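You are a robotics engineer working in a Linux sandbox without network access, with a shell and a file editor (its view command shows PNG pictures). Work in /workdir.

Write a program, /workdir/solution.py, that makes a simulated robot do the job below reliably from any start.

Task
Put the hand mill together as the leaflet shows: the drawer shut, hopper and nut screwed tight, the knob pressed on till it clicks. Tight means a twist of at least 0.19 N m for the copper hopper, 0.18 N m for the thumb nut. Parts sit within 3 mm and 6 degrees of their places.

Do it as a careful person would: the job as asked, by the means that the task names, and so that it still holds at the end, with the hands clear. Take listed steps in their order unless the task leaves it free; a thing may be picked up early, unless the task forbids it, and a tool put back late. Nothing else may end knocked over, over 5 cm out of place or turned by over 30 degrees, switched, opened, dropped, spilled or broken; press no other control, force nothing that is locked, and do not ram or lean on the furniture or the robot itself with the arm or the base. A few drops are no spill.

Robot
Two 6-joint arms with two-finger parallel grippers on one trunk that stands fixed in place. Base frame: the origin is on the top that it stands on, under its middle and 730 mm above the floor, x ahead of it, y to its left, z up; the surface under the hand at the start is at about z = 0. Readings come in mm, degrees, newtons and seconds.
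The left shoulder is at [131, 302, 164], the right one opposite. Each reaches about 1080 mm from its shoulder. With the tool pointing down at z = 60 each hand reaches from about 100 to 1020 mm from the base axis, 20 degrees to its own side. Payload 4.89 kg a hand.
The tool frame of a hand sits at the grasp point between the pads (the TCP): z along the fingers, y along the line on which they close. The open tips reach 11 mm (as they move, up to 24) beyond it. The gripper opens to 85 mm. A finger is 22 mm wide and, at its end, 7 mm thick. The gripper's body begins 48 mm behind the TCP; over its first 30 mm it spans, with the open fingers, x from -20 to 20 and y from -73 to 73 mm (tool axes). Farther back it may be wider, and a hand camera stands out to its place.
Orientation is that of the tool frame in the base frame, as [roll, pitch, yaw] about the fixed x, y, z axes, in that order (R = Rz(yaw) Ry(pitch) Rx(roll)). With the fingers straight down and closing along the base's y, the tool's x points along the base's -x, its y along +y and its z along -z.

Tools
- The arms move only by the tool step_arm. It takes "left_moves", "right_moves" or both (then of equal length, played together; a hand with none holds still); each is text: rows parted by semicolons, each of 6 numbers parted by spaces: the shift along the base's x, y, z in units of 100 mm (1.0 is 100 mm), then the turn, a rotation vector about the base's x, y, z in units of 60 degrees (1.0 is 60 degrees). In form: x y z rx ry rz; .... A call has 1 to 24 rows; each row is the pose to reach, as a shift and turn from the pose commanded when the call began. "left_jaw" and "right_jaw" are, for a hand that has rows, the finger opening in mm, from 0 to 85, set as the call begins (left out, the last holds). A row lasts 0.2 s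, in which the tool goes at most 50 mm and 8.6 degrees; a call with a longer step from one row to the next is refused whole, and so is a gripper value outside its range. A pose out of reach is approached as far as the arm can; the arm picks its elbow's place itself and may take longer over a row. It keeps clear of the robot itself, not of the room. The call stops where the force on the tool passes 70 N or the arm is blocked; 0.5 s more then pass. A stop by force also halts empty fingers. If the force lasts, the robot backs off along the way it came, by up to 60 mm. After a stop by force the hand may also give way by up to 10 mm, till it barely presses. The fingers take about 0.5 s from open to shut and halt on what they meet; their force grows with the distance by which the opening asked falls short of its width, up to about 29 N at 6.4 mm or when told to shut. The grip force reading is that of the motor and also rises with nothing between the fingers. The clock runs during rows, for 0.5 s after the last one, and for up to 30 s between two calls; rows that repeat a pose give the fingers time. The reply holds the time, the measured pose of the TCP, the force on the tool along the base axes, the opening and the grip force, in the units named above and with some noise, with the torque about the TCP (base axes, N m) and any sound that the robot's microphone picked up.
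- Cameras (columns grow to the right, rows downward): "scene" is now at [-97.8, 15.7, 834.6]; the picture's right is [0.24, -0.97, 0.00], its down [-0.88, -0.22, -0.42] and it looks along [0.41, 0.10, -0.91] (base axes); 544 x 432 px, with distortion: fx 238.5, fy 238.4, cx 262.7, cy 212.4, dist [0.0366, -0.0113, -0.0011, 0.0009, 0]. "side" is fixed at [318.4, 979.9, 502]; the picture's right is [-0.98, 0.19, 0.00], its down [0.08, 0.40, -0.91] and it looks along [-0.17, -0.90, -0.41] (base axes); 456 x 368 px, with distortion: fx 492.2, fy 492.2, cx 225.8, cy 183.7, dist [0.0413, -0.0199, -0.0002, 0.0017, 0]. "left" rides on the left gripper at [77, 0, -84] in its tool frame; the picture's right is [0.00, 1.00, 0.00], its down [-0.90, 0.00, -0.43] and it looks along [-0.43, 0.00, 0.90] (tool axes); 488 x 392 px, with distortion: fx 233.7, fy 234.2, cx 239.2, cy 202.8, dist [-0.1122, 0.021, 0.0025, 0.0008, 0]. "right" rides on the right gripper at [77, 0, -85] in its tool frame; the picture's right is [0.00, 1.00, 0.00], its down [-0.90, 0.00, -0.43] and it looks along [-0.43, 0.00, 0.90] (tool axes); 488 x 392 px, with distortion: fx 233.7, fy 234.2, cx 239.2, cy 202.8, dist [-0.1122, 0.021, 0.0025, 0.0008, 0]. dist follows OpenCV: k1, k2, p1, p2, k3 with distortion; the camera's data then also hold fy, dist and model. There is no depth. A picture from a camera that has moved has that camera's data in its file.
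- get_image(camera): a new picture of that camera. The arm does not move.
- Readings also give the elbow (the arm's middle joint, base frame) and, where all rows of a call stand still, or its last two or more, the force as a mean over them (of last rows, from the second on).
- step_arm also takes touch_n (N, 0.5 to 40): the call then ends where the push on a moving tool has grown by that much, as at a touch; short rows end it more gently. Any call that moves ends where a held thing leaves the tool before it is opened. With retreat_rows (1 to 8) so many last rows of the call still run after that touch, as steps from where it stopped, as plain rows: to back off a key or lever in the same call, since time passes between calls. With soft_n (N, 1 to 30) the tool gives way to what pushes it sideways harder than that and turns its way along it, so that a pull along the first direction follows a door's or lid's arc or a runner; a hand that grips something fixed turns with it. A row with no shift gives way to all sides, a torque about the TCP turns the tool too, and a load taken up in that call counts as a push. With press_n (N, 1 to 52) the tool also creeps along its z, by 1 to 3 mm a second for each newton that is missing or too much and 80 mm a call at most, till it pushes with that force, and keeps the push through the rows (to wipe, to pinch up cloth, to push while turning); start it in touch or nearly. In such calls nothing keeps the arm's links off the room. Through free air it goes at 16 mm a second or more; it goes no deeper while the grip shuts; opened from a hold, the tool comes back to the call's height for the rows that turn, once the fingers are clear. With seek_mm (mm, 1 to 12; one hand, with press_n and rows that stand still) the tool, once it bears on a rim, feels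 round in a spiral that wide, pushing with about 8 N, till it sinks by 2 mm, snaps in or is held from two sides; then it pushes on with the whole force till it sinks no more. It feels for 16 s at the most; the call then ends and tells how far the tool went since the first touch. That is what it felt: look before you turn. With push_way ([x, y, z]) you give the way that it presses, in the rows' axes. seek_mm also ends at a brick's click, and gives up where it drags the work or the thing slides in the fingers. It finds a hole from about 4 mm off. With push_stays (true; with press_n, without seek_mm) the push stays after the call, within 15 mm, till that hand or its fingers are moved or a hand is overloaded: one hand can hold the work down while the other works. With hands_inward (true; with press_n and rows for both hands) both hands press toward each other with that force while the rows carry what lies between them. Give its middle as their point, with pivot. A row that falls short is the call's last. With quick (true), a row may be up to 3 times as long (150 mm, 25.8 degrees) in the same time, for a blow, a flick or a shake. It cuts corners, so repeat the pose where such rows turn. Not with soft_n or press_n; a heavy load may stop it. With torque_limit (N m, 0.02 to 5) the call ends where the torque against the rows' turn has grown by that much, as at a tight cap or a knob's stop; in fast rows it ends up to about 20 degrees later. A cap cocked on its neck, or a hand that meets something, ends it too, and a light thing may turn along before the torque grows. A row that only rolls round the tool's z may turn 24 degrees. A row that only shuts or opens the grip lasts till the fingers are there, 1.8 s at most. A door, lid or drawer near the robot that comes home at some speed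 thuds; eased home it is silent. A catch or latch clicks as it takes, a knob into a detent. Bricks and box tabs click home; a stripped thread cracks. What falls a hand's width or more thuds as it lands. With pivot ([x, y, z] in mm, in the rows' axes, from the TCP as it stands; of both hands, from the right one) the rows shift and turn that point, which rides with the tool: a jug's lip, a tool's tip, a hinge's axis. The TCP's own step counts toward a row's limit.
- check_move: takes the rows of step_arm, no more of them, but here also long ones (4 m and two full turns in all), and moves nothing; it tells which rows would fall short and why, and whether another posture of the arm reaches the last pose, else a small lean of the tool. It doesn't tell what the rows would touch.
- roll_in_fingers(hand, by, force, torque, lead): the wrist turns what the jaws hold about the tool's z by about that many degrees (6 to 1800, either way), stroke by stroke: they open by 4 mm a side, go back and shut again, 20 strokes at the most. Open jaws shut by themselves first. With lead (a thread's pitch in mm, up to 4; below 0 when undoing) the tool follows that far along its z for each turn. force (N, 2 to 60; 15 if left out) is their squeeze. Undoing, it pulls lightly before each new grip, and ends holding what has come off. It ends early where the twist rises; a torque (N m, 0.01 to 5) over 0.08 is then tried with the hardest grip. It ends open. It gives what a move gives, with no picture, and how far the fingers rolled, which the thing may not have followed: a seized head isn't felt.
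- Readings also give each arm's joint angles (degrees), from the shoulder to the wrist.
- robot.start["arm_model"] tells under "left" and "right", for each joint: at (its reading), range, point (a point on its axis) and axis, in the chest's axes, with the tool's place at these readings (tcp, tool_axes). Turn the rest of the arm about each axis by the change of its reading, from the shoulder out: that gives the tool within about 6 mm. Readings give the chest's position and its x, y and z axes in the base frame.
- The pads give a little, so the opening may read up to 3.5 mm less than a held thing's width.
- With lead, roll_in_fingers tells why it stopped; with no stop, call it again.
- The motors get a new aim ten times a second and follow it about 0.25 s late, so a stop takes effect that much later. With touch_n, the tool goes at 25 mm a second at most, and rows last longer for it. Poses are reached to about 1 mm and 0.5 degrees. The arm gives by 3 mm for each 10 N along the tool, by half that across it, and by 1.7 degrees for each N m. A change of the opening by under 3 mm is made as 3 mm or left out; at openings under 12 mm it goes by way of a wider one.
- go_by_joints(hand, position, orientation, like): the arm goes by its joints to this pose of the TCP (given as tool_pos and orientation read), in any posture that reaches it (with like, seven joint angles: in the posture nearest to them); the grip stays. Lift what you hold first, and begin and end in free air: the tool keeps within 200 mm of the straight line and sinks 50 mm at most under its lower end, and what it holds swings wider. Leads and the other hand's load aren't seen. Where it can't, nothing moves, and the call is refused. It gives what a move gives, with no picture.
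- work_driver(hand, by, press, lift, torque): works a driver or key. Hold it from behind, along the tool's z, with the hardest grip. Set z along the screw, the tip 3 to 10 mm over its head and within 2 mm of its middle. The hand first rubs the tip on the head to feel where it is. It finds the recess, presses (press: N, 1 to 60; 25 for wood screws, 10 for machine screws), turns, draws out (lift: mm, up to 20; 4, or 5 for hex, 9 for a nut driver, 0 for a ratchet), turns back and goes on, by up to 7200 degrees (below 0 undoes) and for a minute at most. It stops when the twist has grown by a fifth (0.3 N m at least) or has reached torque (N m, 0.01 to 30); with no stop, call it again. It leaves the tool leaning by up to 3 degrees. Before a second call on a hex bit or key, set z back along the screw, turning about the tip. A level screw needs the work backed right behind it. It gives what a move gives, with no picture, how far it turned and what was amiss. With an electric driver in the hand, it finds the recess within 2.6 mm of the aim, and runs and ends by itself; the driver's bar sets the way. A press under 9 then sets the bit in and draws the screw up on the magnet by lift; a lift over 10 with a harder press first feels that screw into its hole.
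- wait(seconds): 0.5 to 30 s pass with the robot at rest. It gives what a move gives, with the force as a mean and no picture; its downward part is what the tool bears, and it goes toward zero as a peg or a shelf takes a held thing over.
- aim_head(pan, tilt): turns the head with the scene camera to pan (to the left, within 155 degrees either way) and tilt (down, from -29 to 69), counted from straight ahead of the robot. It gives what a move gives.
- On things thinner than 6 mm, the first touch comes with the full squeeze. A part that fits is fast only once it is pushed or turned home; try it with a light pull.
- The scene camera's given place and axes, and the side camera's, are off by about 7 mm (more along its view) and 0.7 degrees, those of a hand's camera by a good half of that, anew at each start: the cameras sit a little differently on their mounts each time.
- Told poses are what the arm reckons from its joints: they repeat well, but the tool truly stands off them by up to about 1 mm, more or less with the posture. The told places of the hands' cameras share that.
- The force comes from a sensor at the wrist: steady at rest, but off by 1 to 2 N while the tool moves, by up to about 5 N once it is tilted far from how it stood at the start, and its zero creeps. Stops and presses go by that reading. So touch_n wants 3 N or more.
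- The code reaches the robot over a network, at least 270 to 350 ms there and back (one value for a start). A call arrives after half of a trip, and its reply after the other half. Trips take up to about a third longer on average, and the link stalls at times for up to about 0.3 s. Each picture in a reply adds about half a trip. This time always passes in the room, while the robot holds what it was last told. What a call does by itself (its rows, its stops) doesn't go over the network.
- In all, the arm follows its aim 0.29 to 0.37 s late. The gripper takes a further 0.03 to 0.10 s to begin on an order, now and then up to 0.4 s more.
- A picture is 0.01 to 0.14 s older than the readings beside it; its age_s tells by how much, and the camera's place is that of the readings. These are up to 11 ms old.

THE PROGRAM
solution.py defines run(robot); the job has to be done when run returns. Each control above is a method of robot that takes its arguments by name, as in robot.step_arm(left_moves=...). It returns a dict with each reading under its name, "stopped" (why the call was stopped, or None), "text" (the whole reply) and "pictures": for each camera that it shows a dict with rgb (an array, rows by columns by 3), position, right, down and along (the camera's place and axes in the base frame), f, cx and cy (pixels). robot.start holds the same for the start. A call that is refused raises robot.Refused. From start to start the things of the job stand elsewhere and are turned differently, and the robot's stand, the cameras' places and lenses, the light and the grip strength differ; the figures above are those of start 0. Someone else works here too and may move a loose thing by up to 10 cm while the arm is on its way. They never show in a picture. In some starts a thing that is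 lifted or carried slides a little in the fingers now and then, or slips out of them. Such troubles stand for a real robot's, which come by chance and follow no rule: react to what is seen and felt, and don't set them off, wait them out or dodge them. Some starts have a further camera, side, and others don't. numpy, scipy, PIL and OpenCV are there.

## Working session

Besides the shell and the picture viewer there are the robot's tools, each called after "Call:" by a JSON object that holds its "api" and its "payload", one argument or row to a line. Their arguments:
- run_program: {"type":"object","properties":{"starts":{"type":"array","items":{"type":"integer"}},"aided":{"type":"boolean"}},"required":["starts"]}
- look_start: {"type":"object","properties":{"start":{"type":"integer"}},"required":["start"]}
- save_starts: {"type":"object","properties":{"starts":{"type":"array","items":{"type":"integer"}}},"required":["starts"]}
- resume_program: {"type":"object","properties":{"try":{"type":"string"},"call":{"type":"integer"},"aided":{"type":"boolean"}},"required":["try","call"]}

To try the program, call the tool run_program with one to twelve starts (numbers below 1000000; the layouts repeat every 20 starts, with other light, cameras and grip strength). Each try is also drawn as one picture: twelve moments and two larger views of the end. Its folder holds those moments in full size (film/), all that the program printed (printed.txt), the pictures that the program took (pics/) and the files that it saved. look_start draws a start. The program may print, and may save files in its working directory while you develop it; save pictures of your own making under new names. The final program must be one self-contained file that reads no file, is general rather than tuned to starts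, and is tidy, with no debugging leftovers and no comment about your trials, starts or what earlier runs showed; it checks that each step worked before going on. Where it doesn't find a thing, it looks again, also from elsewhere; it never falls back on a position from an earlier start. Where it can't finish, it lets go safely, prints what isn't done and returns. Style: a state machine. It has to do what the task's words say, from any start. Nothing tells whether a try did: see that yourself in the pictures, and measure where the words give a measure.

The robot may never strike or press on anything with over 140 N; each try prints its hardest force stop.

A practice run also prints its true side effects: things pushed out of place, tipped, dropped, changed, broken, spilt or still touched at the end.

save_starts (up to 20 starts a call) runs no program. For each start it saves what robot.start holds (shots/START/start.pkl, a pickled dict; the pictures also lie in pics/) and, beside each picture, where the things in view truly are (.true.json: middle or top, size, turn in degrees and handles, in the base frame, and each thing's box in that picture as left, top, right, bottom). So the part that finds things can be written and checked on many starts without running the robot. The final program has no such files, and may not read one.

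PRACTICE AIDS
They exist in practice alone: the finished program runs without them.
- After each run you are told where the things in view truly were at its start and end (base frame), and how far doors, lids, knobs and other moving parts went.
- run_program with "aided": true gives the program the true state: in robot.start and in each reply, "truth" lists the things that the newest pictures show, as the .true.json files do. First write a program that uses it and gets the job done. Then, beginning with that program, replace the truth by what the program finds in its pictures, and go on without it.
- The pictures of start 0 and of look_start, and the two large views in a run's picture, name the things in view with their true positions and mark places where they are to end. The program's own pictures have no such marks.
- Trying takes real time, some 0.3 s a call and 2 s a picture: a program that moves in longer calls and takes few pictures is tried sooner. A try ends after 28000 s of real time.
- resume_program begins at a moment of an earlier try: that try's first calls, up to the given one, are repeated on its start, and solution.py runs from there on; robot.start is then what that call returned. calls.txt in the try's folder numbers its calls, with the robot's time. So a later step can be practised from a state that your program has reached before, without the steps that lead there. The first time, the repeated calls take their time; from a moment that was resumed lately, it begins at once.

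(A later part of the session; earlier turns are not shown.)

```bash
cd /workdir; cat src/80_job*
```

```text
# ======================================================================================
# The job, as a state machine. Each state does one step, checks it and names the next state.
# ======================================================================================

class State(enum.Enum):
    SURVEY = 'find everything'
    CHOOSE = 'choose the next step'
    FIND = 'find the {}'
    TAKE = 'take the {}'
    SET = 'set the {} down'
    CHECK = 'put the {} in'
    SHUT = 'shut the {}'
    SCREW = 'screw the {} tight'
    TIGHTEN = 'screw the {} tight on the held crank'
    AIM = 'turn the {} to its place'
    PRESS = 'press the {} on till it clicks'
    INSPECT = 'look the mill over'
    RECOVER = 'get clear after a hitch'
    LEAVE = 'take the hands away'
    END = 'end'


class Job:
    TORQUES = {'hopper': 0.26, 'nut': 0.25}   # N m, well over what counts as tight
    AFTER = {'drawer': [(State.SHUT, 'drawer')], 'hopper': [(State.SCREW, 'hopper')],
             'nut': [(State.TIGHTEN, 'nut'), (State.AIM, 'crank')], 'knob': [(State.PRESS, 'knob')]}
    SLACK = {'drawer': 12, 'crank': 6.5}      # how far from where it was let go a part may be seen, if not 3 mm
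    PATIENCE = 14                             # tries for one step

    def __init__(self, robot):
        self.rig = Rig(robot)
        self.bench = Bench(self.rig)
        self.planner = Planner(self.bench)
        self.hands = Hands(self.bench, self.planner)
        self.steps = [(State.SURVEY, None)] + [step for name in PARTS for step in self.steps_of(name)]
        self.steps.append((State.INSPECT, None))
        self.tries = 0
        self.taking = None
        self.sounds = 0   # how many sounds had been heard when the present part was set down

    def steps_of(self, name):
        return [(State.CHECK, name)] + self.AFTER.get(name, [])

    @property
    def part(self):
        return PARTS.get(self.steps[0][1])

    def run(self, state=State.CHOOSE):
        while state is not State.END:
            try:
                state = getattr(self, state.name.lower())()
            except Hitch as hitch:
                print(f'Hitch: {hitch}')
                self.planner.vary()
                state = {State.RECOVER: State.CHOOSE, State.LEAVE: State.END}.get(state, State.RECOVER)
        for state, name in self.steps:
            print('Not done: ' + state.value.format(name))

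    def done(self):
        state, name = self.steps.pop(0)
        print('Done: ' + state.value.format(name))
        self.tries = self.planner.whim = 0
        return State.CHOOSE

    # ---- States ----

    def choose(self):
        self.tries += 1
        if not self.steps or self.tries > self.PATIENCE:
            return State.LEAVE
        if any(arm.load for arm in self.rig.arms):
            return State.RECOVER
        if self.part is None or self.part.name in self.bench.seated:
            return self.steps[0][0]
        return State.TAKE if all(name in self.rig.things for name in PARTS) else State.FIND

    def survey(self):
        self.bench.survey()
        return self.done()

    def find(self):
        """Parts that were last near the mill are looked for in it first."""
        bench, lost = self.bench, [part for part in PARTS.values() if part.name not in self.rig.things]
        for part in lost:
            if norm(bench.last_seen[part] - place_of(bench.seat(part))) < 130 and part is self.part:
                if self.see_in_mill(part):
                    return State.CHOOSE
        bench.find(lost)
        return State.CHOOSE

    def take(self):
        bench = self.bench
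        self.taking = self.planner.next_move(self.part, self.favourite_spin())
        if self.taking is None:
            if self.part.name not in bench.seated:
                bench.study(self.part)
            raise Hitch(f'no hand can take the {self.part.name}')
        arm, part = self.taking.arm, self.taking.load.part
        T = bench.pose(part.name)
        plain = T[2, 2] > 0.99 and not part.blind and bench.ground.bears_flat(part, T)
        if not plain and part.name not in bench.seated and (part, arm) not in bench.studied:
            bench.study(part, arm)
            return State.CHOOSE
        if self.hands.take(self.taking):
            return State.SET
        self.planner.vary()
        return State.CHOOSE

    def set(self):
        self.sounds = len(self.rig.heard)
        if self.taking.aside:
            self.hands.set_aside(self.taking.arm, self.taking.aside)
            return State.CHOOSE
        self.hands.set_in(self.taking.arm, self.favourite_spin())
        return State.CHECK

    def check(self):
        part = self.part
        if self.sits_within(part, norm(part.entry[0]) + self.SLACK.get(part.name, 3)):
            return self.done() if self.steps[0][0] is State.CHECK else State.CHOOSE
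        if part.name not in self.bench.seated:
            raise Hitch(f'the {part.name} is not in the mill')
        print(f'The {part.name} sits {self.bench.off_seat(part)[0]:.0f} mm off its seat and is set in anew.')
        return State.TAKE if self.tries < self.PATIENCE else State.LEAVE

    def shut(self):
        self.hands.push_drawer(force=min(4 + 4 * self.tries, 30))
        return self.done() if self.sits_home(self.part) else State.CHOOSE

    def screw(self):
        return self.after_screwing(self.hands.screw(self.part, 16, 2, self.TORQUES['hopper']))

    def tighten(self):
        if not self.planner.holding(self.bench.crank_turn()):
            direction = self.planner.direction_to_hold()
            if direction is None:
                raise Hitch('no hand can hold the crank')
            self.hands.turn_crank(direction)
            return State.CHOOSE
        return self.after_screwing(self.hands.tighten_nut(self.TORQUES['nut']))

    def aim(self):
        if not self.see_in_mill(self.part):
            raise Hitch('the crank is not in the mill')
        if abs(self.bench.crank_turn()) < 1.5:
            return self.done()
        self.hands.turn_crank(0)
        return State.CHOOSE

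    def press(self):
        clicked = self.hands.clicked(self.sounds) or self.hands.press_knob()
        return self.done() if self.sits_home(self.part) and clicked else State.CHOOSE

    def inspect(self):
        """Look at the mill from all sides; steps whose result has not held are done again."""
        bench, again = self.bench, []
        arm = self.rig.nearer_first(bench.middle('stand'))[0]
        front = bearing(bench.pose('stand')[:3, 1])
        views = bench.look_around(bench.middle('stand') + 50 * Z, 260, sides=[(front + yaw, -25) for yaw in (0, 90, 200)])
        bench.refit_mill(arm, views)
        for name in ('drawer', 'hopper', 'lid', 'crank', 'nut', 'knob', 'brush'):
            if not bench.sight_in_mill(PARTS[name], views) or bench.off_seat(PARTS[name])[0] > 3:
                print(f'The {name} does not sit as it should.')
                again += self.steps_of(name) if name in ('drawer', 'knob', 'brush') else []
        if abs(bench.crank_turn()) > 3.5:
            again.append((State.AIM, 'crank'))
        self.steps[1:1] = again
        return self.done()

    def recover(self):
        """Put down what is held, bring both hands into free air, and doubt where the present part is."""
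        for arm in self.rig.arms:
            self.hands.withdraw(arm)
            if arm.load:
                part = arm.load.part
                self.hands.set_aside(arm, self.planner.free_goals(part, part.rests[:2], place_of(arm.pose)))
        for part in PARTS.values():
            if self.taking and part is self.taking.load.part and part.name not in self.rig.things:
                self.bench.last_seen[part] = place_of(self.taking.arm.pose)
        if self.part and self.steps[0][0] is State.CHECK:
            self.bench.forget(self.part)
        if self.part is PARTS['knob']:
            self.see_in_mill(PARTS['crank'])
        return State.CHOOSE

    def leave(self):
        for arm in self.rig.arms:
            if arm.load:
                self.hands.feel(arm, shift(0, 0, -arm.pose[2, 3]) @ arm.pose, -Z)
                self.hands.let_go(arm)
            self.hands.withdraw(arm)
        for arm in self.rig.arms:
            self.rig.travel(arm, arm.home)
        return State.END

    # ---- Helpers ----

    def after_screwing(self, tight):
        """A part whose thread has not caught is set on anew."""
        part = self.part
        if self.sits_home(part) and tight:
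            return self.done()
        loose = part.name in self.bench.seated and self.bench.off_seat(part)[0] > norm(part.entry[0]) - 1.5
        return State.TAKE if loose else State.CHOOSE

    def favourite_spin(self):
        """The crank is set on such that it can be held while the nut is screwed."""
        return self.planner.direction_to_hold() if self.part.name == 'crank' else None

    def see_in_mill(self, part, as_expected=lambda: True):
        """Note how a part sits in the mill, or forget it if it is not there; returns whether it is.

        A look from where the hand is will do if it shows what is expected; else there are looks from round about.
        """
        bench = self.bench
        place = carry(bench.pose(part.name) if part.name in bench.seated else bench.seat(part), part.model.middle)
        arm = min(self.rig.arms, key=lambda arm: norm(place_of(arm.pose) - place))
        if norm(place_of(arm.pose) - place) < 220:
            views = [arm.look()]
            if bench.refit_mill(arm, views) and bench.sight_in_mill(part, views) and as_expected():
                return True
        for _ in range(2):
            views = bench.look_around(place, 210, [arm, self.rig.other(arm)], bench.LOW_SIDES)
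            if views and bench.refit_mill(arm, views) and bench.sight_in_mill(part, views):
                return True
        bench.forget(part)
        return False

    def sits_within(self, part, limit):
        """Whether a part is seen to sit straight in the mill, at most this far from its seat."""
        def sits():
            off, tilt = self.bench.off_seat(part)
            return off < limit and tilt < (12 if part.name in ('crank', 'knob') else 6)

        return self.see_in_mill(part, sits) and sits()

    def sits_home(self, part):
        return self.sits_within(part, 2.2)


def run(robot):
    Job(robot).run()
```

```bash
cd /workdir; cat src/60_grasps*
```

```text
# ======================================================================================
# Planning: how a part can be taken where it lies, and set down where it is wanted.
# ======================================================================================

@dataclass(frozen=True, eq=False)
class Grip:
    """The hand's pose in a part's frame; for a round part, but for a turn about its axis."""
    pose: np.ndarray
    width: float
    cost: float


@functools.cache
def grips(part, hold):
    """The grips in which the pads cover enough of a hold.

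    The pads reach by `bite` beyond the point that they take. A leaning hand may take it off their middle,
    so that their lower corners stay off the ground.
    """
    line, tip, found = np.linspace(Z * hold.span[0], Z * hold.span[1], 41), fingertip(hold.width), []
    length, yaws = hold.span[1] - hold.span[0], (0,) if part.round else (0, 180)
    centred = [(bite, 0) for bite in (12, 8, 4, 1, -2)]
    cornered = [(bite, side * off) for bite, off in ((7, 4), (3, 4), (6, 7), (3, 7)) for side in (-1, 1)]
    for (rank, height), yaw, lean in itertools.product(enumerate(hold.heights), yaws, range(-180, 180, 10)):
        for bite, off in centred + cornered * (lean % 90 != 0):
            pose = pointing(Z * height, yaw, lean) @ shift(off, 0, bite - tip)
            x, _, z = carry(inverse(pose), line).T
            share = min(((abs(x) < 9.5) & (z < tip) & (z > tip - PAD_LENGTH)).mean() * length / min(length, 18), 1)
            if share > 0.5 and distance(gripper(int(hold.width) + 12), hold.at @ pose, part.model, np.eye(4), reach=3) > 2:
                cost = 2 * rank + 15 * (1 - share) + 0.1 * (12 - bite) + 0.3 * abs(off)
                found.append(Grip(hold.at @ pose, hold.width, cost + 4 * (hold is not part.holds[0])))
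    return found


@dataclass
class Goal:
    """Where a part is to go: its poses where it is let go, at the mouth of its fit, and in free air."""
    path: list
    cost: float = 0.0
    spin: float = None   # its turn in the seat; None for a place on the table

    def steps(self):
        return sampled(self.path, 30)


@dataclass
class Taking:
    arm: Arm
    load: Load
    opening: float
    clear: np.ndarray    # the hand's poses: in free air before the grip,
    pose: np.ndarray     # at the grip,
    lifted: np.ndarray   # and in free air after it
    aside: list = None   # the goals on the table, if the part is not bound for its seat


@dataclass
class Stance:
    """A stroke of an empty hand, and the pose in free air from which it begins."""
    arm: Arm
    stroke: list
    clear: np.ndarray
    choice: object = None


def slant_cost(poses, camera_down):
    """What it costs that hands are not upright, `camera_down` times as much if the camera sinks; may be infinite."""
    rise, sideways, down = np.clip(poses[:, 2, :3] * (1, 1, -1), -1, 1).T
    tilt, roll = np.degrees(np.arccos(down)), np.degrees(np.arcsin(abs(sideways)))
    cost = (tilt / 16 + (tilt / 25) ** 2) * np.where(rise > 0, 1, camera_down) + 0.3 * roll
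    return np.where((tilt > 66) | (roll > 28), np.inf, cost)


def first_found(results):
    """The first result that is not None; the later ones are not worked out."""
    return next(filter(None, results), None)


def upward(T):
    """The ways in which a hand may lift its load, best first."""
    return Z, unit(Z - T[:3, 2]), -T[:3, 2]


def sampled(poses, step=12.0):
    """A path through these poses in short steps."""
    return [blend(A, B, share) for A, B in zip(poses, poses[1:])
            for share in np.linspace(0, 1, int(max(apart(A, B)) / step) + 2)[:-1]] + [poses[-1]]


def swept_hand(gap):
    """The space that a hand at this opening sweeps as it rolls."""
    hull = gripper(gap).hull
    levels = np.linspace(hull[:, 2].min(), hull[:, 2].max(), 17)
    radii = [np.hypot(*hull[abs(hull[:, 2] - z) < 8, :2].T).max() for z in levels]
    return Model(Lathe(BLACK, [(0, levels[0])] + list(zip(radii, levels)) + [(0, levels[-1])]))


class Planner:
    RELEASE = 14   # by how much the fingers open to let go
    BERTH = 2.5    # the least distance of a hand from things that it has no business with

    def __init__(self, bench):
        self.bench, self.rig = bench, bench.rig
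        self.near = set()   # the loose things that the hand has business with
        self.whim = 0.0     # how much chance adds to costs, so that what failed is next tried otherwise

    def vary(self):
        self.whim = min(self.whim + 1.5, 8)

    def cheapest_first(self, offers):
        """Sorts tuples that begin with a cost."""
        return sorted(offers, key=lambda offer: offer[0] + self.whim * self.rig.chance.random())

    def reachable(self, arm, T, whole=False, load=None):
        posture = arm.linkage.posture(T)
        return posture is not None and self.rig.arm_room(arm, posture, self.rig.other(arm).waiting, whole, load)[0] >= 0

    def fits(self, model, T, margin, berth=-np.inf, among=None):
        """Whether a placed model keeps its distance from the table and from all things."""
        near = {'board', 'stand', *self.bench.seated, *self.near}
        for name in self.rig.things if among is None else among:
            least = margin if name in near else max(margin, berth)
            if distance(model, T, *self.rig.things[name], reach=max(least, 0) + 0.1) < least:
                return False
        return carry(T, model.hull)[:, 2].min() >= margin

    def hand_fits(self, arm, T, gap, margin=1.2):
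        return self.fits(gripper(round(gap)), T, margin, self.BERTH) and self.reachable(arm, T)

    def way_out(self, arm, T, gap, load=None, least=50.0, ways=None):
        """A pose in free air that a straight line from T leads to; None if there is none."""
        back, y, start = -T[:3, 2], T[:3, 1], arm.linkage.posture(T)
        for way in () if start is None else ways or (unit(back + 0.5 * (Z - y * y[2])), back, Z):
            for length in np.arange(10.0, 230.0, 12.0):
                pose = shift(way * length) @ T
                if (not self.hand_fits(arm, pose, gap, min(length / 10, 4))
                        or abs(arm.linkage.posture(pose) - start).max() > 60
                        or load and not self.fits(load.part.model, pose @ load.hold, -2.5)):
                    break
                if length >= least and self.reachable(arm, pose, whole=True, load=load):
                    return pose
        return None

    def stroke_fits(self, arm, stroke, gap):
        postures = [arm.linkage.posture(T) for T in stroke]
        return (all(q is not None for q in postures) and abs(np.diff(postures, axis=0)).max(initial=0) < 40
                and all(self.hand_fits(arm, T, gap) for T in stroke))

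    def stance(self, choices, gap, arms=None):
        """The easiest of these (cost, stroke, choice) for an empty hand at this opening; None if none goes."""
        offers = [(cost + max(strains), Stance(arm, stroke, None, choice))
                  for cost, stroke, choice in choices for arm in arms or self.rig.arms
                  for strains in [[arm.strain(T) for T in (stroke[0], stroke[-1])]] if None not in strains]
        for _, stance in self.cheapest_first(offers):
            arm, stroke = stance.arm, stance.stroke
            if self.stroke_fits(arm, stroke, gap) and self.way_out(arm, stroke[-1], gap) is not None:
                stance.clear = self.way_out(arm, stroke[0], gap, least=65)
                if stance.clear is not None:
                    return stance
        return None

    # ---- Goals ----

    def seat_goals(self, part, favourite=None):
        """A part's ways into its seat. Spins far from a favourite one cost more."""
        if part.name == 'drawer':
            return [Goal(self.bench.entry(part), 0.0, 0.0)]
        best = favourite or 0.0
        costs = {'crank': lambda off: abs(wrapped(off)) / 3, 'knob': lambda off: abs(wrapped(off, 180)) / 15}
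        return [Goal(self.bench.entry(part, best + off), costs.get(part.name, lambda off: 0)(off), best + off)
                for off in range(0, 360, 15)]

    def free_goals(self, part, rests, near, spared=()):
        """Ways to set a part down in these rests, at roomy places on the board, away from the `spared` spaces."""
        places = carry(self.bench.pose('board'), [(x, y, BOARD_TOP) for x in range(-80, 81, 20) for y in range(-260, 261, 20)])
        drawer = PARTS['drawer']
        taken = self.bench.others('board', part.name) + list(spared)
        taken += [(drawer.model, T) for T in self.bench.entry(drawer) if 'drawer' not in self.bench.seated]
        room = np.min([model.gap(carry(inverse(T), places + Z * height))
                       for model, T in taken for height in (10, 40)], axis=0) - part.model.radius
        worth = np.where(room > 12, np.minimum(room, 75) - np.linalg.norm(places - near, axis=1) / 15, -np.inf)
        goals = []
        for rank in range(4):
            if np.isfinite(worth.max()):
                place = places[worth.argmax()]
                worth[np.linalg.norm(places - place, axis=1) < 70] = -np.inf
                for rest, yaw in itertools.product(rests, range(0, 360, 30)):
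                    R = turn(Z * yaw) @ turn(rest)
                    T = shift(place - carry(R, part.model.middle) * (1, 1, 0) - Z * carry(R, part.model.hull)[:, 2].min()) @ R
                    goals.append(Goal([shift(0, 0, up) @ T for up in (0, 6, 25)], 2 * rank))
        return goals

    # ---- Moves ----

    def ranked(self, arm, load, options, camera_down):
        """Of (cost, the part's poses, item), the first dozen items that a quick test doesn't rule out."""
        hands = np.array([poses for _, poses, _ in options]) @ inverse(load.hold)
        costs = [cost for cost, _, _ in options] + slant_cost(hands[:, 0], camera_down)
        hull = np.vstack([gripper(round(load.width + more)).hull[more % 3::23] for more in (0, 8)])
        points = carry_all(hands.reshape(-1, 4, 4), hull).reshape(len(options), -1, 3)
        free = np.isfinite(costs) & (points[..., 2].min(1) > 1)
        for name, (model, T) in self.rig.things.items():
            if name != load.part.name and free.any():
                free[free] = model.gap_within(carry(inverse(T), points[free]), 1).min(1) >= 1
        offers = [(costs[k] + strain, k) for k in np.flatnonzero(free) if (strain := arm.strain(hands[k, 0])) is not None]
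        return itertools.islice((options[k][2] for _, k in self.cheapest_first(offers)
                                 if self.reachable(arm, hands[k, 0]) and self.reachable(arm, hands[k, -1])), 12)

    def taking(self, arm, load, P, berth):
        """How the hand gets round a part that lies at P, and lifts it; None if it can't."""
        part, T = load.part, P @ inverse(load.hold)
        width, without = load.width, {part.name: None}
        for opening in (width + 22, width + self.RELEASE, width + 8):
            if self.fits(gripper(round(opening)), T, 1.2, berth):
                with self.rig.supposing(**without):
                    lifted = self.way_out(arm, T, width, load, ways=upward(T)) if self.hand_fits(arm, T, width) else None
                clear = None if lifted is None else self.way_out(arm, T, opening, least=70)
                if clear is not None:
                    return Taking(arm, load, opening, clear, T, lifted)
        return None

    def giving(self, arm, load, goal):
        """The pose in free air from which the hand can bring its load to a goal and leave; None if none."""
        part, width = load.part, load.width
        stroke = sampled([T @ inverse(load.hold) for T in goal.path])
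        with self.rig.supposing(**{part.name: None}):
            loose = [name for name in self.rig.things if name not in ('board', 'stand', *self.bench.seated)]
            if not (self.stroke_fits(arm, stroke, width)
                    and all(self.fits(part.model, shift(0, 0, 3) @ T @ load.hold, 2.5, among=loose) for T in stroke)):
                return None
            clear = self.way_out(arm, stroke[-1], width, load, least=0, ways=upward(stroke[-1]))
        with self.rig.supposing(**{part.name: (part.model, goal.path[0])}):
            gap = width + self.RELEASE
            if clear is not None and self.hand_fits(arm, stroke[0], gap) and self.way_out(arm, stroke[0], gap) is not None:
                return clear
        return None

    def placing(self, arm, load, goals):
        """The cheapest goal to which the hand can bring its load, with the pose to begin from; None if none."""
        self.near = {load.part.name}
        for goal in self.ranked(arm, load, [(goal.cost, goal.steps, goal) for goal in goals], camera_down=2.0):
            clear = self.giving(arm, load, goal)
            if clear is not None:
                return goal, clear
        return None

    def least_slant(self, grip, poses, camera_down):
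        """The least cost of a grip's slant among these poses of its part, where the fingertips are off the ground."""
        hands = poses @ grip.pose
        tips = carry_all(hands, np.array([(x, y * (grip.width / 2 + 7), fingertip(grip.width))
                                          for x in (-11, 11) for y in (-1, 1)]))
        model, board = self.rig.things['board']
        free = np.minimum(tips[..., 2], model.gap(carry(inverse(board), tips))).min(1) > 1.2
        return np.where(free, slant_cost(hands, camera_down), np.inf).min()

    def move(self, part, goals):
        """The cheapest way to take a part such that it can be brought to one of the goals; None if none."""
        P, self.near = self.bench.pose(part.name), {part.name}
        starts = np.array([P @ turn(Z * spin) for spin in range(0, 360 if part.round else 1, 15)])
        ends, aside = np.array([goal.path[0] for goal in goals]), goals[0].spin is None
        axial = [name for name in self.bench.seated if name in Bench.FIRM and not aside and not any(part.seat[:2])]
        offers, cramped = [], None
        for grip in (grip for hold in (part.holds if aside else part.holds[:1]) for grip in grips(part, hold)):
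            cost = grip.cost + self.least_slant(grip, starts, 1.0)
            if np.isfinite(cost) and np.isfinite(cost := cost + self.least_slant(grip, ends, 2.0)):
                offers += [(cost + max(P[1, 3] * arm.side + 50, 0) / 40, arm, grip) for arm in self.rig.arms]
        for cost, arm, grip in self.cheapest_first(offers):
            if cramped and cost > cramped[0] + 3:
                break
            if axial and not self.fits(gripper(round(grip.width)), ends[0] @ grip.pose, 1.2, among=axial):
                continue
            load = Load(part, inverse(grip.pose), grip.width)
            spins = list(self.ranked(arm, load, [(0, [S], S) for S in starts], camera_down=1.0))
            if not spins or not self.placing(arm, load, goals):
                continue
            for berth in (6.0,) if cramped else (6.0, self.BERTH):
                taking = first_found(self.taking(arm, load, S, berth) for S in spins)
                if taking:
                    taking.aside = goals if aside else None
                    if berth > self.BERTH:
                        return taking
                    cramped = cost, taking
        return cramped and cramped[1]

    def shift_aside(self, part, rests, spared=()):
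        goals = self.free_goals(part, rests, self.bench.middle(part.name), spared)
        return self.move(part, goals) if goals else None

    def advance(self, part, favourite):
        """Take a part for its seat, or else to set it down where and how it is easier to take."""
        turned = (part.rests[1], -part.rests[1]) if part.round else part.rests[1:2]
        return (self.move(part, self.seat_goals(part, favourite)) or self.shift_aside(part, part.rests[:1])
                or self.shift_aside(part, turned))

    def clear_away(self, loose, space, margin):
        """Take one of the loose parts that lie within a margin of a space, the nearest first, to set it aside."""
        gaps = {part: min(distance(*placed, *self.rig.things[part.name], reach=margin) for placed in space) for part in loose}
        nearest = sorted((part for part in loose if gaps[part] < margin), key=gaps.get)
        return first_found(self.shift_aside(part, part.rests[:1], space) for part in nearest)

    def next_move(self, part, favourite=None):
        """The next move that brings a part nearer to its seat, be it to clear its way; None if there is none."""
        loose = [other for other in PARTS.values()
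                 if other is not part and other.name in self.rig.things and other.name not in self.bench.seated]
        path = [(part.model, T) for T in sampled(self.bench.entry(part), 25)]
        taking = self.clear_away(loose, path, 4) or self.advance(part, favourite)
        if taking:
            return taking
        with self.rig.supposing(**{other.name: None for other in loose}):
            wish = self.advance(part, favourite)
        return wish and self.clear_away(loose, path + [(gripper(85), T) for T in (wish.pose, wish.clear, wish.lifted)], 40)

    # ---- Work with empty hands; strokes are planned on the mill as it stands ----

    def upright_over(self, place, gap, yaws=range(0, 360, 15), arms=None):
        """A stance with the fingers straight down and their tips at a place."""
        return self.stance([(0, [pointing(place + Z * fingertip(gap), yaw)], yaw) for yaw in yaws], gap, arms)

    def fork(self, direction, radius, lean, side):
        """The hand's pose with its fingers on both sides of the crank's arm, leaning outward."""
        out = heading(direction)
        pose = frame(out * radius + Z * 151, -out * np.sin(np.radians(lean)) - Z * np.cos(np.radians(lean)), out * side)
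        return self.bench.pose('stand') @ pose @ shift(0, 0, 7 - fingertip(14))

    def holding(self, direction):
        """Stances to hold the crank still with one hand while the other rolls the nut; None if there are none."""
        nut, rig = PARTS['nut'], self.rig
        place, gap = place_of(self.bench.entry(nut)[0]) + 2.5 * Z, nut.width + 10
        sweep = {'sweep': (swept_hand(gap), pointing(place + Z * (fingertip(gap) - 3)))}
        for lean, holder in itertools.product((60, 68, 54), rig.nearer_first(place + 200 * self.outward(direction))):
            pose, roller = self.fork(direction, 58, lean, -1), rig.other(holder)
            with rig.supposing(crank=None):
                hold = self.stance([(0, [pose], lean)], 34, [holder])
            if hold and distance(gripper(18), pose, *sweep['sweep']) > 9:
                with holder.stationed(pose), rig.supposing(holder=(gripper(18), pose), nut=None):
                    roll = self.upright_over(place, gap, arms=[roller])
                if roll:
                    return hold, roll
        return None

    def outward(self, direction):
        return self.bench.pose('stand')[:3, :3] @ heading(direction)

    def direction_to_hold(self):
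        """A direction of the crank, in the stand's frame, in which it can be held even if it is a little off."""
        yaw = bearing(self.bench.pose('stand')[:3, 0])
        for slack, wanted in itertools.product((8, 0), (60, -60, 75, -75, 45, -45, 90, -90, 30, -30, 110, -110, 0)):
            if all(self.holding(wanted - yaw + off) for off in {-slack, slack}):
                return wanted - yaw
        return None
```

```bash
cd /workdir; cat src/70_hands*
```

```text
# ======================================================================================
# Handling: taking, setting in, pushing, screwing and pressing.
# ======================================================================================

class Hands:
    ARRIVED = 3.0   # a part that stops short by less is in
    HOPS = [0 * Z] + [0.8 * heading(a) for a in range(0, 360, 90)] + [1.5 * heading(a) for a in range(45, 405, 60)]

    def __init__(self, bench, planner):
        self.bench, self.rig, self.planner = bench, bench.rig, planner

    # ---- Small moves ----

    def go(self, arm, T, jaw=None):
        self.rig.employ(arm)
        self.rig.travel(arm, T, jaw)

    def enter(self, arm, T):
        """Go straight to a pose among things, stopping at any touch."""
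        stop = arm.line(T, pace=6, touch_n=6) or arm.settle(T)
        if stop:
            raise Hitch(f'the {arm.name} hand met something: {stop}')

    def feel(self, arm, T, way, beyond=2.0, force=4):
        """Go slowly along a way to a pose and a little beyond; returns how far short of it the hand stopped."""
        arm.line(shift(way * beyond) @ T, pace=1.5, touch_n=force)
        return float((place_of(T) - place_of(arm.pose)) @ way)

    def withdraw(self, arm):
        """Bring a hand from among things into free air, and straight up if no better way is known."""
        if self.rig.arm_room(arm, arm.posture)[0] < -2:
            clear = self.planner.way_out(arm, arm.pose, arm.gap, arm.load)
            if clear is None:
                arm.line(shift(0, 0, 70) @ arm.pose @ shift(0, 0, -30 * (not arm.load)), pace=6, touch_n=15)
            else:
                arm.line(clear, pace=12)

    def let_go(self, arm, seated=False):
        load, arm.load = arm.load, None
        self.bench.note(load.part, arm.pose @ load.hold, seated=seated)
        self.planner.near = {load.part.name}
        arm.stay(2, jaw=load.width + Planner.RELEASE)
        self.withdraw(arm)

    # ---- Taking and setting down ----

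    def take(self, taking):
        """Grip and lift a part; returns False, with the hand still clear, if it is not where it was thought."""
        arm, load, bench = taking.arm, taking.load, self.bench
        part, T = load.part, taking.pose
        self.go(arm, taking.clear, taking.opening)
        before = bench.pose(part.name)
        if part.name not in bench.seated and not bench.refit(part, arm.look()):
            return False
        change = without_spin(part, bench.pose(part.name), before) @ inverse(before)
        if apart(change @ T, T)[0] > 4 or apart(change @ T, T)[1] > 8:
            return False
        self.enter(arm, change @ T)
        arm.stay(2, jaw=0)
        if not -4 < arm.gap - load.width < 2.5:
            arm.stay(2, jaw=taking.opening)
            raise Hitch(f'the fingers did not close on the {part.name}')
        seated, arm.load = part.name in bench.seated, load
        bench.forget(part)
        stop = arm.line(change @ taking.lifted, pace=10, **({'touch_n': 9} if seated else {}))
        if stop:
            self.let_go(arm, seated)
            raise Hitch(f'the {part.name} could not be lifted: {stop}')
        return True

    def bring(self, arm, goals):
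        """Carry the load over the cheapest of the goals that `goals()` gives, true to a last look; returns it."""
        bench, load = self.bench, arm.load
        for _ in range(4):
            placing = self.planner.placing(arm, load, goals())
            if placing is None:
                break
            goal, clear = placing
            self.go(arm, clear)
            before = goal.path[-1] @ inverse(load.hold)
            self.enter(arm, before)
            view = arm.look()
            bench.refit_load(arm, view)
            if goal.spin is not None:
                if not bench.refit_mill(arm, [view]):
                    continue
                goal.path = bench.entry(load.part, goal.spin)
            moved, turned = apart(goal.path[-1] @ inverse(load.hold), before)
            if moved < 4 and turned < 5:
                return goal
            self.withdraw(arm)
        raise Hitch(f'there is no way to set the {load.part.name} down')

    def set_aside(self, arm, goals):
        down, above, _ = (T @ inverse(arm.load.hold) for T in self.bring(arm, lambda: goals).path)
        self.enter(arm, above)
        self.feel(arm, down, -Z)
        self.let_go(arm)

    def set_in(self, arm, favourite=None):
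        """Bring the load into its seat, feeling for the fit, and let go of it there."""
        part = arm.load.part
        goal = self.bring(arm, lambda: self.planner.seat_goals(part, favourite))
        seat, mouth, above = (T @ inverse(arm.load.hold) for T in goal.path)
        way = unit(place_of(seat) - place_of(mouth))
        arm.settle(above)
        try:
            self.enter(arm, mouth)
            for hop in self.HOPS:
                aim = shift(hop) @ seat
                short = (place_of(aim) - place_of(arm.pose)) @ way
                arm.settle(shift(-way * short) @ aim)
                if self.sink(arm, aim, way):
                    return self.let_go(arm, seated=True)
                arm.line(shift(-way * 4) @ arm.pose, pace=4)
            raise Hitch(f'the {part.name} does not go in')
        except Hitch:
            if arm.load:
                arm.line(mouth, pace=4) or arm.line(above, pace=8)
            raise

    def sink(self, arm, aim, way):
        """Feel the load down to its seat, coaxing it wherever it catches; returns whether it got there."""
        name, caught = arm.load.part.name, np.inf
        while (short := self.feel(arm, aim, way, beyond=0 if name == 'drawer' else 8)) > self.ARRIVED:
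            if short > caught - 2 or name == 'knob':
                return False
            caught = short
            if name == 'crank' and short < 13:
                return self.twist(arm, aim)
            arm.stay(3, press_n=10, seek_mm=3, push_way=list(way))
            across = place_of(arm.pose) - place_of(aim)
            aim = shift(across - way * (across @ way)) @ aim
        if short < -6 and name != 'drawer':
            raise Hitch(f'no seat is felt under the {name}')
        return True

    def twist(self, arm, aim):
        """Turn the crank on the spindle's square under a light push till it drops, then turn it back."""
        axis, top = place_of(aim @ arm.load.hold), arm.pose[2, 3]

        def turned(angles):
            return [turn_about(axis, Z * a) @ shift(0, 0, arm.pose[2, 3] - aim[2, 3]) @ aim for a in angles]

        for sense in sorted((1, -1), key=lambda sense: arm.strain(turned([45 * sense])[0]) or 99):
            with self.rig.supposing(crank=None):
                free = [self.planner.stroke_fits(arm, turned(np.arange(0, end, 10) * sense), 22) for end in (55, 105)]
            angle = 0
            while free[0] and abs(angle) < (100 if free[1] else 50) and top - arm.pose[2, 3] < 2.5:
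                arm.follow(turned(angle + sense * np.arange(2.5, 11, 2.5)), press_n=5, push_way=[0, 0, -1])
                angle += 10 * sense
            dropped = top - arm.pose[2, 3] >= 2.5
            if dropped:
                dropped = self.feel(arm, turn_about(axis, Z * angle) @ aim, -Z) < self.ARRIVED
            arm.line(shift(0, 0, 0.5 if dropped else 2) @ arm.pose)
            arm.follow(turned(np.linspace(angle, 0, abs(angle) // 5 + 2)))
            if dropped or free[1]:
                return dropped
        return False

    # ---- Work on the mill with empty hands ----

    def begin(self, plan, gap, *parts):
        """Go to the stance that `plan()` gives and look at the mill and some parts; returns it, planned anew."""
        stance = plan(None)
        for _ in range(3):
            if stance is None:
                break
            arm, first = stance.arm, stance.stroke[0]
            self.go(arm, stance.clear, gap)
            view = arm.look()
            if self.bench.refit_mill(arm, [view]):
                for part in parts:
                    if not self.bench.sight_in_mill(part, [view]):
                        raise Hitch(f'the {part.name} is not to be seen in the mill')
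            stance = plan(stance) or plan(None)
            if stance and stance.arm is arm and max(apart(stance.stroke[0], first)) < 6:
                return stance
        raise Hitch('no hand gets to the mill for this step')

    def push_drawer(self, force):
        """Push the drawer home by its knob with closed fingers."""
        bench, drawer = self.bench, PARTS['drawer']

        def plan(earlier):
            stand, out = bench.pose('stand'), bench.off_seat(drawer)[0]
            contact = place_of(bench.seat(drawer)) + stand[:3, :3] @ (0, drawer.model.low[1] - 11, 15)
            strokes = [(lean / 8, [shift(stand[:3, 1] * -back) @ pointing(contact, bearing(stand[:3, 1]) + yaw, lean * side)
                                   @ shift(0, 0, -fingertip(0)) for back in (out + 10, out / 2, 2)], (yaw, lean))
                       for yaw, side in ((0, 1), (180, -1)) for lean in (0, 15, 30)]
            with self.rig.supposing(drawer=None):
                return self.planner.stance(*same_as(earlier, strokes, 0))

        stance = self.begin(plan, 0, drawer)
        arm, way = stance.arm, bench.pose('stand')[:3, 1]
        self.enter(arm, stance.stroke[0])
        arm.line(shift(-way * 4) @ stance.stroke[-1], pace=4, touch_n=force)
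        self.feel(arm, stance.stroke[-1], way, beyond=8, force=force)
        arm.line(shift(-way * 8) @ arm.pose, pace=8)
        bench.note(drawer, bench.seat(drawer), seated=True)
        self.withdraw(arm)

    def roll(self, arm, lead, torque):
        """Screw down what is between the fingers; returns how far it went and whether the twist rose to the torque."""
        sunk = 0.0
        for _ in range(3):
            reply = self.rig.call('roll_in_fingers', hand=arm.name, by=1000 if lead < 2 else 600, lead=lead, torque=torque)
            sunk += reply['fingers rolled'] * lead / 360
            if 'rose to the torque' in reply['text']:
                return sunk, True
        return sunk, False

    def over(self, part, bite, arms=None):
        """A plan for fingers on both sides of a part in the mill, with their tips this far under its top."""
        def plan(earlier):
            place = place_of(self.bench.seat(part)) + Z * (self.bench.off_seat(part)[0] + part.model.high[2] - bite)
            yaws = [earlier.choice] if earlier else range(0, 360, 15)
            with self.rig.supposing(**{part.name: None}):
                return self.planner.upright_over(place, part.width + 10, yaws, [earlier.arm] if earlier else arms)
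        return plan

    def screw(self, part, bite, lead, torque, arms=None):
        """Screw a part tight; returns whether the twist rose. One that jams high up is backed off again."""
        bench = self.bench
        stance = self.begin(self.over(part, bite, arms), part.width + Planner.RELEASE, part)
        arm, high = stance.arm, bench.off_seat(part)[0]
        self.enter(arm, stance.stroke[0])
        sunk, tight = self.roll(arm, lead, torque)
        if tight and high - sunk > 3.5:
            self.rig.call('roll_in_fingers', hand=arm.name, by=-min(360 * sunk / lead + 180, 1800), lead=-lead, force=40)
            tight, sunk = False, 0
        bench.note(part, shift(0, 0, max(high - sunk, 0)) @ bench.seat(part), seated=True)
        arm.stay(2, jaw=part.width + Planner.RELEASE)
        self.withdraw(arm)
        return tight

    def tighten_nut(self, torque):
        """One hand forks the crank, so that the spindle can't turn, while the other screws the nut."""
        bench, planner, crank = self.bench, self.planner, PARTS['crank']

        def plan(earlier):
            stances = planner.holding(bench.crank_turn())
            return stances and stances[0]

        hold = self.begin(plan, 34, crank)
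        holder = hold.arm
        self.enter(holder, hold.stroke[0])
        holder.stay(2, jaw=18)
        try:
            with holder.stationed(holder.pose):
                self.rig.things['holder'] = gripper(18), holder.pose
                return self.screw(PARTS['nut'], 14, 1, torque, [self.rig.other(holder)])
        finally:
            del self.rig.things['holder']
            self.withdraw(self.rig.other(holder))
            self.rig.travel(self.rig.other(holder), self.rig.other(holder).home)
            holder.stay(2, jaw=34)
            holder.line(hold.clear, pace=12)

    def turn_crank(self, direction):
        """Fork the crank from above and lead it round toward a direction, by a quarter turn at most."""
        bench, planner, crank = self.bench, self.planner, PARTS['crank']

        def plan(earlier):
            now = bench.crank_turn()
            by = np.clip(wrapped(direction - now), -95, 95)
            angles = now + np.linspace(0, by + np.sign(by), int(abs(by) / 4) + 2)
            strokes = [(lean / 5, [planner.fork(angle, 48, lean, side) for angle in angles], (lean, side))
                       for lean in (0, 15) for side in (1, -1)]
            with self.rig.supposing(crank=None):
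                return planner.stance(*same_as(earlier, strokes, 32))

        stance = self.begin(plan, 32, crank)
        arm, stand = stance.arm, bench.pose('stand')
        self.enter(arm, stance.stroke[0])
        arm.stay(2, jaw=16)
        stop = arm.follow(stance.stroke[1:], touch_n=12) or arm.settle(stance.stroke[-1])
        turned = wrapped(bearing(place_of(inverse(stand) @ arm.pose)) - bench.crank_turn())
        for name in ('crank', 'knob'):
            if name in bench.seated:
                bench.note(PARTS[name], turn_about(place_of(stand), Z * turned) @ bench.pose(name), seated=True)
        arm.stay(2, jaw=32)
        self.withdraw(arm)
        if stop:
            raise Hitch(f'the crank does not turn: {stop}')

    def press_knob(self):
        """Press on the knob with closed fingers, harder and harder; returns whether it clicked."""
        bench, knob = self.bench, PARTS['knob']

        def plan(earlier):
            top = carry(bench.pose('knob'), Z * (knob.model.high[2] + 4))
            yaws = [earlier.choice] if earlier else range(0, 360, 15)
            return self.planner.upright_over(top, 0, yaws, earlier and [earlier.arm])

        stance = self.begin(plan, 0, knob)
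        arm, top = stance.arm, stance.stroke[0]
        self.enter(arm, top)
        sounds = len(self.rig.heard)
        if self.feel(arm, shift(0, 0, -4) @ top, -Z, beyond=6) > -5:
            for force in (12, 20, 28, 36, 44, 52):
                if not self.clicked(sounds):
                    arm.stay(8, press_n=force)
        arm.line(shift(0, 0, 15) @ arm.pose, pace=3)
        self.withdraw(arm)
        return self.clicked(sounds)

    def clicked(self, since):
        return any('snap' in sound or 'click' in sound for sound in self.rig.heard[since:])


def same_as(earlier, strokes, gap):
    """The arguments of a search for a stance that keeps to an earlier one's arm and choice, if there is one."""
    if earlier is None:
        return strokes, gap, None
    return [stroke for stroke in strokes if stroke[2] == earlier.choice], gap, [earlier.arm]


def without_spin(part, T, like):
    """A round part's pose, turned about its axis to agree with another."""
    return frame(place_of(T), T[:3, 2], like[:3, 0]) if part.round else T
```

```bash
cd /workdir; cat src/55_bench*
```

```text
# ======================================================================================
# The bench: what is known of the table and the mill, and the looks that keep it true.
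# ======================================================================================

def pointing(place, yaw=0.0, lean=0.0):
    """A tool pose with the fingers down, turned by `yaw`, then leant so that the camera's side rises."""
    return shift(place) @ turn(Z * yaw) @ turn(Y * (180 + lean))


def viewpoint(target, yaw, lean, away):
    """The tool pose at which the camera sees a target from this far, well clear of the fingers."""
    T = pointing((0, 0, 0), yaw, lean)
    return shift(target - carry(T @ CAMERA @ turn(X * 14), Z * away)) @ T


def block(xs, ys, zs, at=None):
    """A space that the arms keep out of while it is not known what stands there."""
    return Model(Box(BACKDROP, xs, ys, zs, at))


class Bench:
    # For the left arm; the right one mirrors them. Sweeps: x and y from the board's middle, yaw, lean.
    SWEEPS = ((50, 330, 0, 0), (-60, 330, 90, 0), (-190, 100, -30, 10), (-100, 290, -150, 5))
    ROUND_VIEWS = ((-150, 0), (-80, -30), (0, -25), (80, 0), (-60, 30))
    SIDES, LOW_SIDES = ((-110, -15), (0, -20), (110, -15)), ((-100, 25), (0, -20), (100, 25))
    FIRM = ('spindle', 'ring', 'hopper', 'lid', 'collar')   # parts that mark the mill's axis once they are in
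    # How stiffly the mill holds a part, along and about the part's axes, where it is not just free to rise.
    PLAY = {'drawer': (3, 0.01, 100, 100, 100, 3), 'crank': (30, 30, 0.3, 10, 0.5, 0.01),
            'knob': (3, 3, 0.1, 3, 3, 100), 'brush': (10, 10, 0.1, 0.3, 0.3, 100)}

    def __init__(self, rig):
        self.rig = rig
        self.seated = []      # names of the parts that are in the mill
        self.proof = {}       # per loose part, the views that show it as it lies
        self.studied = set()  # (part, arm) where that arm has seen it from close by
        self.last_seen = {}   # per part, where it was last known to be
        self.ground = None

    # ---- What is known ----

    def pose(self, name):
        return self.rig.things[name][1]

    def middle(self, name):
        return carry(self.pose(name), self.rig.things[name][0].middle)

    def others(self, *names):
        """All known things but the named ones, and the parts in the hands."""
        held = [(arm.load.part.model, arm.pose @ arm.load.hold) for arm in self.rig.arms if arm.load]
        return held + [placed for name, placed in self.rig.things.items()
                       if name not in names and not name.startswith('unseen')]

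    def note(self, part, T, views=(), seated=False):
        self.forget(part)
        self.rig.things[part.name], self.proof[part] = (part.model, T), list(views)
        self.seated += [part.name] * seated

    def forget(self, part):
        if part.name in self.rig.things:
            self.last_seen[part] = self.middle(part.name)
            del self.rig.things[part.name]
        self.seated = [name for name in self.seated if name != part.name]
        self.studied -= {(part, arm) for arm in self.rig.arms}

    def crank_turn(self):
        """Which way the crank points, in the stand's frame."""
        return bearing((inverse(self.pose('stand')) @ self.pose('crank'))[:3, 0])

    def seat(self, part, spin=0.0):
        """Where a part belongs. The knob's seat goes round with the crank."""
        around = self.crank_turn() if part.name == 'knob' else 0.0
        return self.pose('stand') @ turn(Z * around) @ shift(part.seat) @ turn(Z * spin)

    def entry(self, part, spin=0.0):
        """A part's poses on its way out of the mill."""
        return [shift(self.pose('stand')[:3, :3] @ offset) @ self.seat(part, spin) for offset in part.entry]

    def off_seat(self, part):
        """By how much a part in the mill misses its seat, in mm and in degrees of tilt."""
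        T, seat = self.pose(part.name), self.seat(part)
        return norm(place_of(T) - place_of(seat)), angle_between(T[:3, 2], Z)

    def map_ground(self):
        middle = place_of(self.pose('board'))[:2]
        supports = [self.rig.things[name] for name in ('board', 'stand', *self.seated)]
        supports += [(LEAFLET, T) for model, T in self.rig.things.values() if model is EASEL]
        self.ground = Ground(middle - (420, 600), middle + (300, 600), supports)

    # ---- Looking ----

    def look_at(self, arm, target, yaw, lean, away):
        """A list with one view of the target, from as near to the wanted side as the arm gets; else empty."""
        self.rig.employ(arm)
        changes = itertools.product((0, 30, 60), (0, -20, 20, -40, 40), (0, -10, 10, 25))
        for farther, turned, leant in sorted(changes, key=lambda c: c[0] / 30 + abs(c[1]) / 20 + abs(c[2]) / 10):
            T = viewpoint(target, yaw + turned, lean + leant, away + farther)
            posture = arm.linkage.posture(T)
            if posture is not None and self.rig.arm_room(arm, posture)[0] > 0 and self.rig.gets_to(arm, T):
                return [arm.look()]
        return []

    def look_around(self, target, away, arms=None, sides=SIDES):
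        """Views of a target from several sides, by the first arm that gets more than one."""
        views, turned = [], self.rig.chance.uniform(-20, 20)
        for arm in arms or self.rig.nearer_first(target):
            for yaw, lean in sides:
                views += self.look_at(arm, target, yaw + turned, lean, away)
            if len(views) > 1:
                break
        return views

    def look_over(self, arm, scatter=0.0):
        """Views of the arm's half of the table."""
        views, mirror = [], -arm.side
        for x, y, yaw, lean in self.SWEEPS + self.rig.chance.normal(size=(4, 4)) * scatter * (1, 1, 1, 0.2):
            views += self.look_at(arm, carry(self.pose('board'), (x, y * mirror, -BOARD_TOP)), yaw * mirror, lean, 330)
        return views

    # ---- The first survey ----

    def survey(self):
        """Find board, stand, leaflets and parts, and calibrate both hand cameras on the way."""
        things, views = self.rig.things, []
        things['unseen parts'] = block((215, 900), (-900, 900), (0, 130)), np.eye(4)
        things['unseen back'] = block((480, 900), (-900, 900), (0, 270)), np.eye(4)
        self.find_board_and_stand()
        for arm in self.rig.arms:
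            views += self.look_over(arm)
            for yaw, lean in self.ROUND_VIEWS:
                views += self.look_at(arm, self.middle('stand'), -yaw * arm.side, lean, 245)
            self.calibrate(arm, [view for view in views if view.mount is arm.mount])
        things['board'] = BOARD, fit(BOARD, self.pose('board'), views, (8, 5, 3, 2), UPRIGHT, self.others('board'))
        self.find_leaflets(views)
        self.find(list(PARTS.values()), views)
        del things['unseen parts']

    def find_board_and_stand(self):
        rig, views = self.rig, []
        for x, y, z, yaw in ((330, 260, 420, 0), (360, 170, 480, 25), (300, 330, 470, -30)):
            for arm in rig.arms:
                rig.travel(arm, pointing((x, -y * arm.side, z), -yaw * arm.side))
            views += [arm.look() for arm in rig.arms]
            board = scan_upright(BOARD, range(-12, 13, 3), 300 * X, 260, views, Ground((0, 0), (9, 9), []))
            ground = Ground((-120, -600), (700, 600), [(BOARD, board.pose)])
            stand = scan_upright(STAND, range(0, 360, 10), place_of(board.pose), 130, views, ground)
            if min(board.score, stand.score) > 0.15:
                break
        else:
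            raise Hitch('the board with the stand is not to be seen')
        rig.things.update(board=(BOARD, board.pose), stand=(STAND, stand.pose))
        rig.things['unseen back'] = block((0, 150), (-540, 540), (0, 305), shift(160, 0, 0) @ turn(30 * Y)), board.pose
        x, y, _ = place_of(board.pose)
        rig.bounds[:, 1], rig.bounds[1, 0] = (y - 640, y + 690), x + 365

    def calibrate(self, arm, views):
        """Find how the hand's camera sits on its mount, from views of the stand from all sides and of the fingers."""
        stand = self.pose('stand')
        views = [view for view in views if len(Trace(view, STAND, stand).points) > 60]
        stand = fit(STAND, stand, views, (12, 10, 8, 6, 4, 3), UPRIGHT, mount=arm.mount)
        stand = fit(STAND, stand, views, (6, 4, 3, 2, 2), UPRIGHT, mount=arm.mount, marks=PAD_SIDES)
        if len(views) < 3 or judged(STAND, stand, views).score < 0.35:
            arm.mount[:] = np.eye(4)
            raise Hitch(f'the {arm.name} camera could not be calibrated')
        self.rig.things['stand'] = STAND, stand

    def find_leaflets(self, views):
        """Once both are found, they take the place of the space kept free for them."""
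        ledge, found = Ground((0, 0), (9, 9), [(block((-9, 99), (-9, 99), (0, LEAFLET.low[2])), np.eye(4))]), {}
        for side in (-1, 1):
            place = carry(self.pose('board'), (250, 240 * side, 0))
            chosen = best_views(views, place + (-50, 0, 60), 150, [], 5)
            leaflet = scan_upright(LEAFLET, range(-9, 10, 3), place, 90, chosen, ledge)
            if leaflet.score > 0.2:
                found[f'leaflet {side}'] = EASEL, leaflet.pose
        self.rig.things.update(found)
        if len(found) == 2:
            del self.rig.things['unseen back']

    # ---- Loose parts ----

    def find(self, parts, views=()):
        """Look for parts in the given views, round where they were last, then all over the table, and again."""
        def batches():
            yield views
            for part in [part for part in parts if part in self.last_seen]:
                yield self.look_around(self.last_seen[part] * (1, 1, 0) + 20 * Z, 310)
            for scatter in (0, 40, 60):
                for arm in self.rig.arms:
                    yield self.look_over(arm, scatter) + self.look_around(self.middle('stand'), 300, [arm])

        self.map_ground()
        search = Search(self.ground, self.others())
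        for batch in filter(None, batches()):
            search.add_views(batch)
            for part, sighting in search.find([part for part in parts if part.name not in self.rig.things]).items():
                if sighting.score > search.LIKELY:
                    self.note(part, sighting.pose, sighting.views)
                    if sighting.score <= search.SURE and self.study(part, search=search):
                        search.add_things([self.rig.things[part.name]])
            if all(part.name in self.rig.things for part in parts):
                return
        raise Hitch('not to be seen: ' + ', '.join(part.name for part in parts if part.name not in self.rig.things))

    def study(self, part, arm=None, search=None):
        """Look at a loose part from close by and from several sides; returns whether it is there."""
        place = self.middle(part.name)
        views = self.look_around(place, 195, arm and [arm])
        close = Search(self.ground, self.others(part.name))
        close.add_views(views)
        refitted = fit(part.model, self.pose(part.name), views, (8, 5, 3, 2, 2), None, close.known)
        sighting = best_of([close.at(part, place, ways_to_lie(part)), close.settled(part, refitted, views)])
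        if search:
            search.add_views(views)
        if views and sighting.score < 0.3:
            self.forget(part)
            return False
        if views:
            self.note(part, sighting.pose, views)
        self.studied |= {(part, other) for other in self.rig.arms
                         if other is arm or any(view.mount is other.mount for view in views)}
        return True

    def refit(self, part, view):
        """Correct a part's pose by a new view; returns whether it still lies about where it did."""
        T, blockers = self.pose(part.name), self.others(part.name)
        views = [view] + [old for old in self.proof[part] if old.mount is view.mount]
        stiffness = UPRIGHT if self.ground.bears_flat(part, T) else np.eye(6) * 0.3
        T = fit(part.model, T, views, (8, 5, 3, 2, 2), stiffness, blockers)
        if len(Trace(view, part.model, T, blockers).points) > 15 and judged(part.model, T, [view], blockers).score < 0.2:
            self.forget(part)
            return False
        self.rig.things[part.name] = part.model, T
        return True

    def refit_load(self, arm, view):
        """Correct the held part's pose in the hand, in which it may have slid."""
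        load, arm.load = arm.load, None
        model, T, blockers = load.part.model, arm.pose @ load.hold, self.others()
        arm.load = load
        lever = inverse(arm.pose)[:3, :3] @ (carry(arm.pose, (0, 0, fingertip(arm.gap) - 6)) - carry(T, model.middle))
        kept, slid = (judged(model, fit(model, T, [view], reaches, stiffness_in(arm.pose, values, lever), blockers),
                             [view], blockers)
                      for reaches, values in (((5, 3, 2, 2), (20, 200, 40, 100, 2, 100)),
                                              ((16, 12, 8, 5, 3, 2, 2), (0.05, 200, 0.1, 100, 0.05, 100))))
        load.hold = inverse(arm.pose) @ (slid if slid.score > max(kept.score + 0.12, 0.3) else kept).pose

    # ---- The mill ----

    def mill(self):
        """The stand with the parts that mark its axis, as one model, and everything else."""
        names, stand = ['stand'] + [name for name in self.seated if name in self.FIRM], self.pose('stand')
        model = joined(*((self.rig.things[name][0], inverse(stand) @ self.pose(name)) for name in names))
        return model, self.others(*names)

    def move_mill(self, stand):
        change = stand @ inverse(self.pose('stand'))
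        for name in ['stand'] + self.seated:
            self.rig.things[name] = self.rig.things[name][0], change @ self.pose(name)

    def refit_mill(self, arm, views):
        """Correct the mill's pose. If it is not where it was, look for it; returns whether the views held."""
        model, blockers = self.mill()
        found = judged(model, fit(model, self.pose('stand'), views, (7, 4, 3, 2, 2), UPRIGHT, blockers), views, blockers)
        if found.score > 0.25:
            self.move_mill(found.pose)
            return True
        place, yaw = self.middle('stand'), round(bearing(self.pose('stand')[:3, 0]))
        views = self.look_around(place, 360, [arm])
        board = Ground(place[:2] - 300, place[:2] + 300, [self.rig.things['board']])
        found = scan_upright(model, range(yaw - 60, yaw + 61, 10), place, 130, views, board, self.others('stand', *self.seated))
        if found.score < 0.25:
            raise Hitch('the mill is not to be seen')
        self.move_mill(found.pose)
        self.map_ground()
        return False

    def sight_in_mill(self, part, views):
        """Look for a part on its way into its seat. If it is there, note how it sits and return True.

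        How far in it is, is taken as it was felt unless the views clearly show otherwise.
        """
        model, seat, blockers = part.model, self.seat(part), self.others(part.name)
        way, free = seat[:3, :3] @ unit(part.entry[1]), np.array(self.PLAY.get(part.name, (30, 30, 0.1, 3, 3, 100)))
        held = np.r_[np.maximum(free[:3], 30 * abs(unit(part.entry[1]))), free[3:]]
        shifts, turns = np.arange(-2.0, norm(part.entry[1]) + 4, 2)[:, None] * way, [np.eye(4)]
        if part.name == 'crank':
            turns = [turn(Z * spin) @ turn(Y * droop) for spin in range(0, 360, 4) for droop in (0, 7)]
            shifts, free = (0 * shifts[:1], held) if 'nut' in self.seated else (shifts, free)

        def sighting(T, play):
            T = fit(model, T, views, (5, 3, 2, 2), stiffness_in(T, play, -model.middle), blockers)
            return judged(model, T, views, blockers)

        found = best_of(sighting(T, free) for T in likeliest(model, [(seat @ R, shifts) for R in turns], views, blockers))
        if part.name in self.seated:
            T = self.pose(part.name).copy()
            T[:3, 3] = place_of(seat) + way * max((place_of(T) - place_of(seat)) @ way, 0)
            felt, found = sighting(T, held), best_of([found, sighting(T, free)])
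            found = found if found.score > max(felt.score + 0.08, 0.25) else felt
        if found.score > 0.2:
            self.note(part, found.pose, views, seated=True)
        return found.score > 0.2
```

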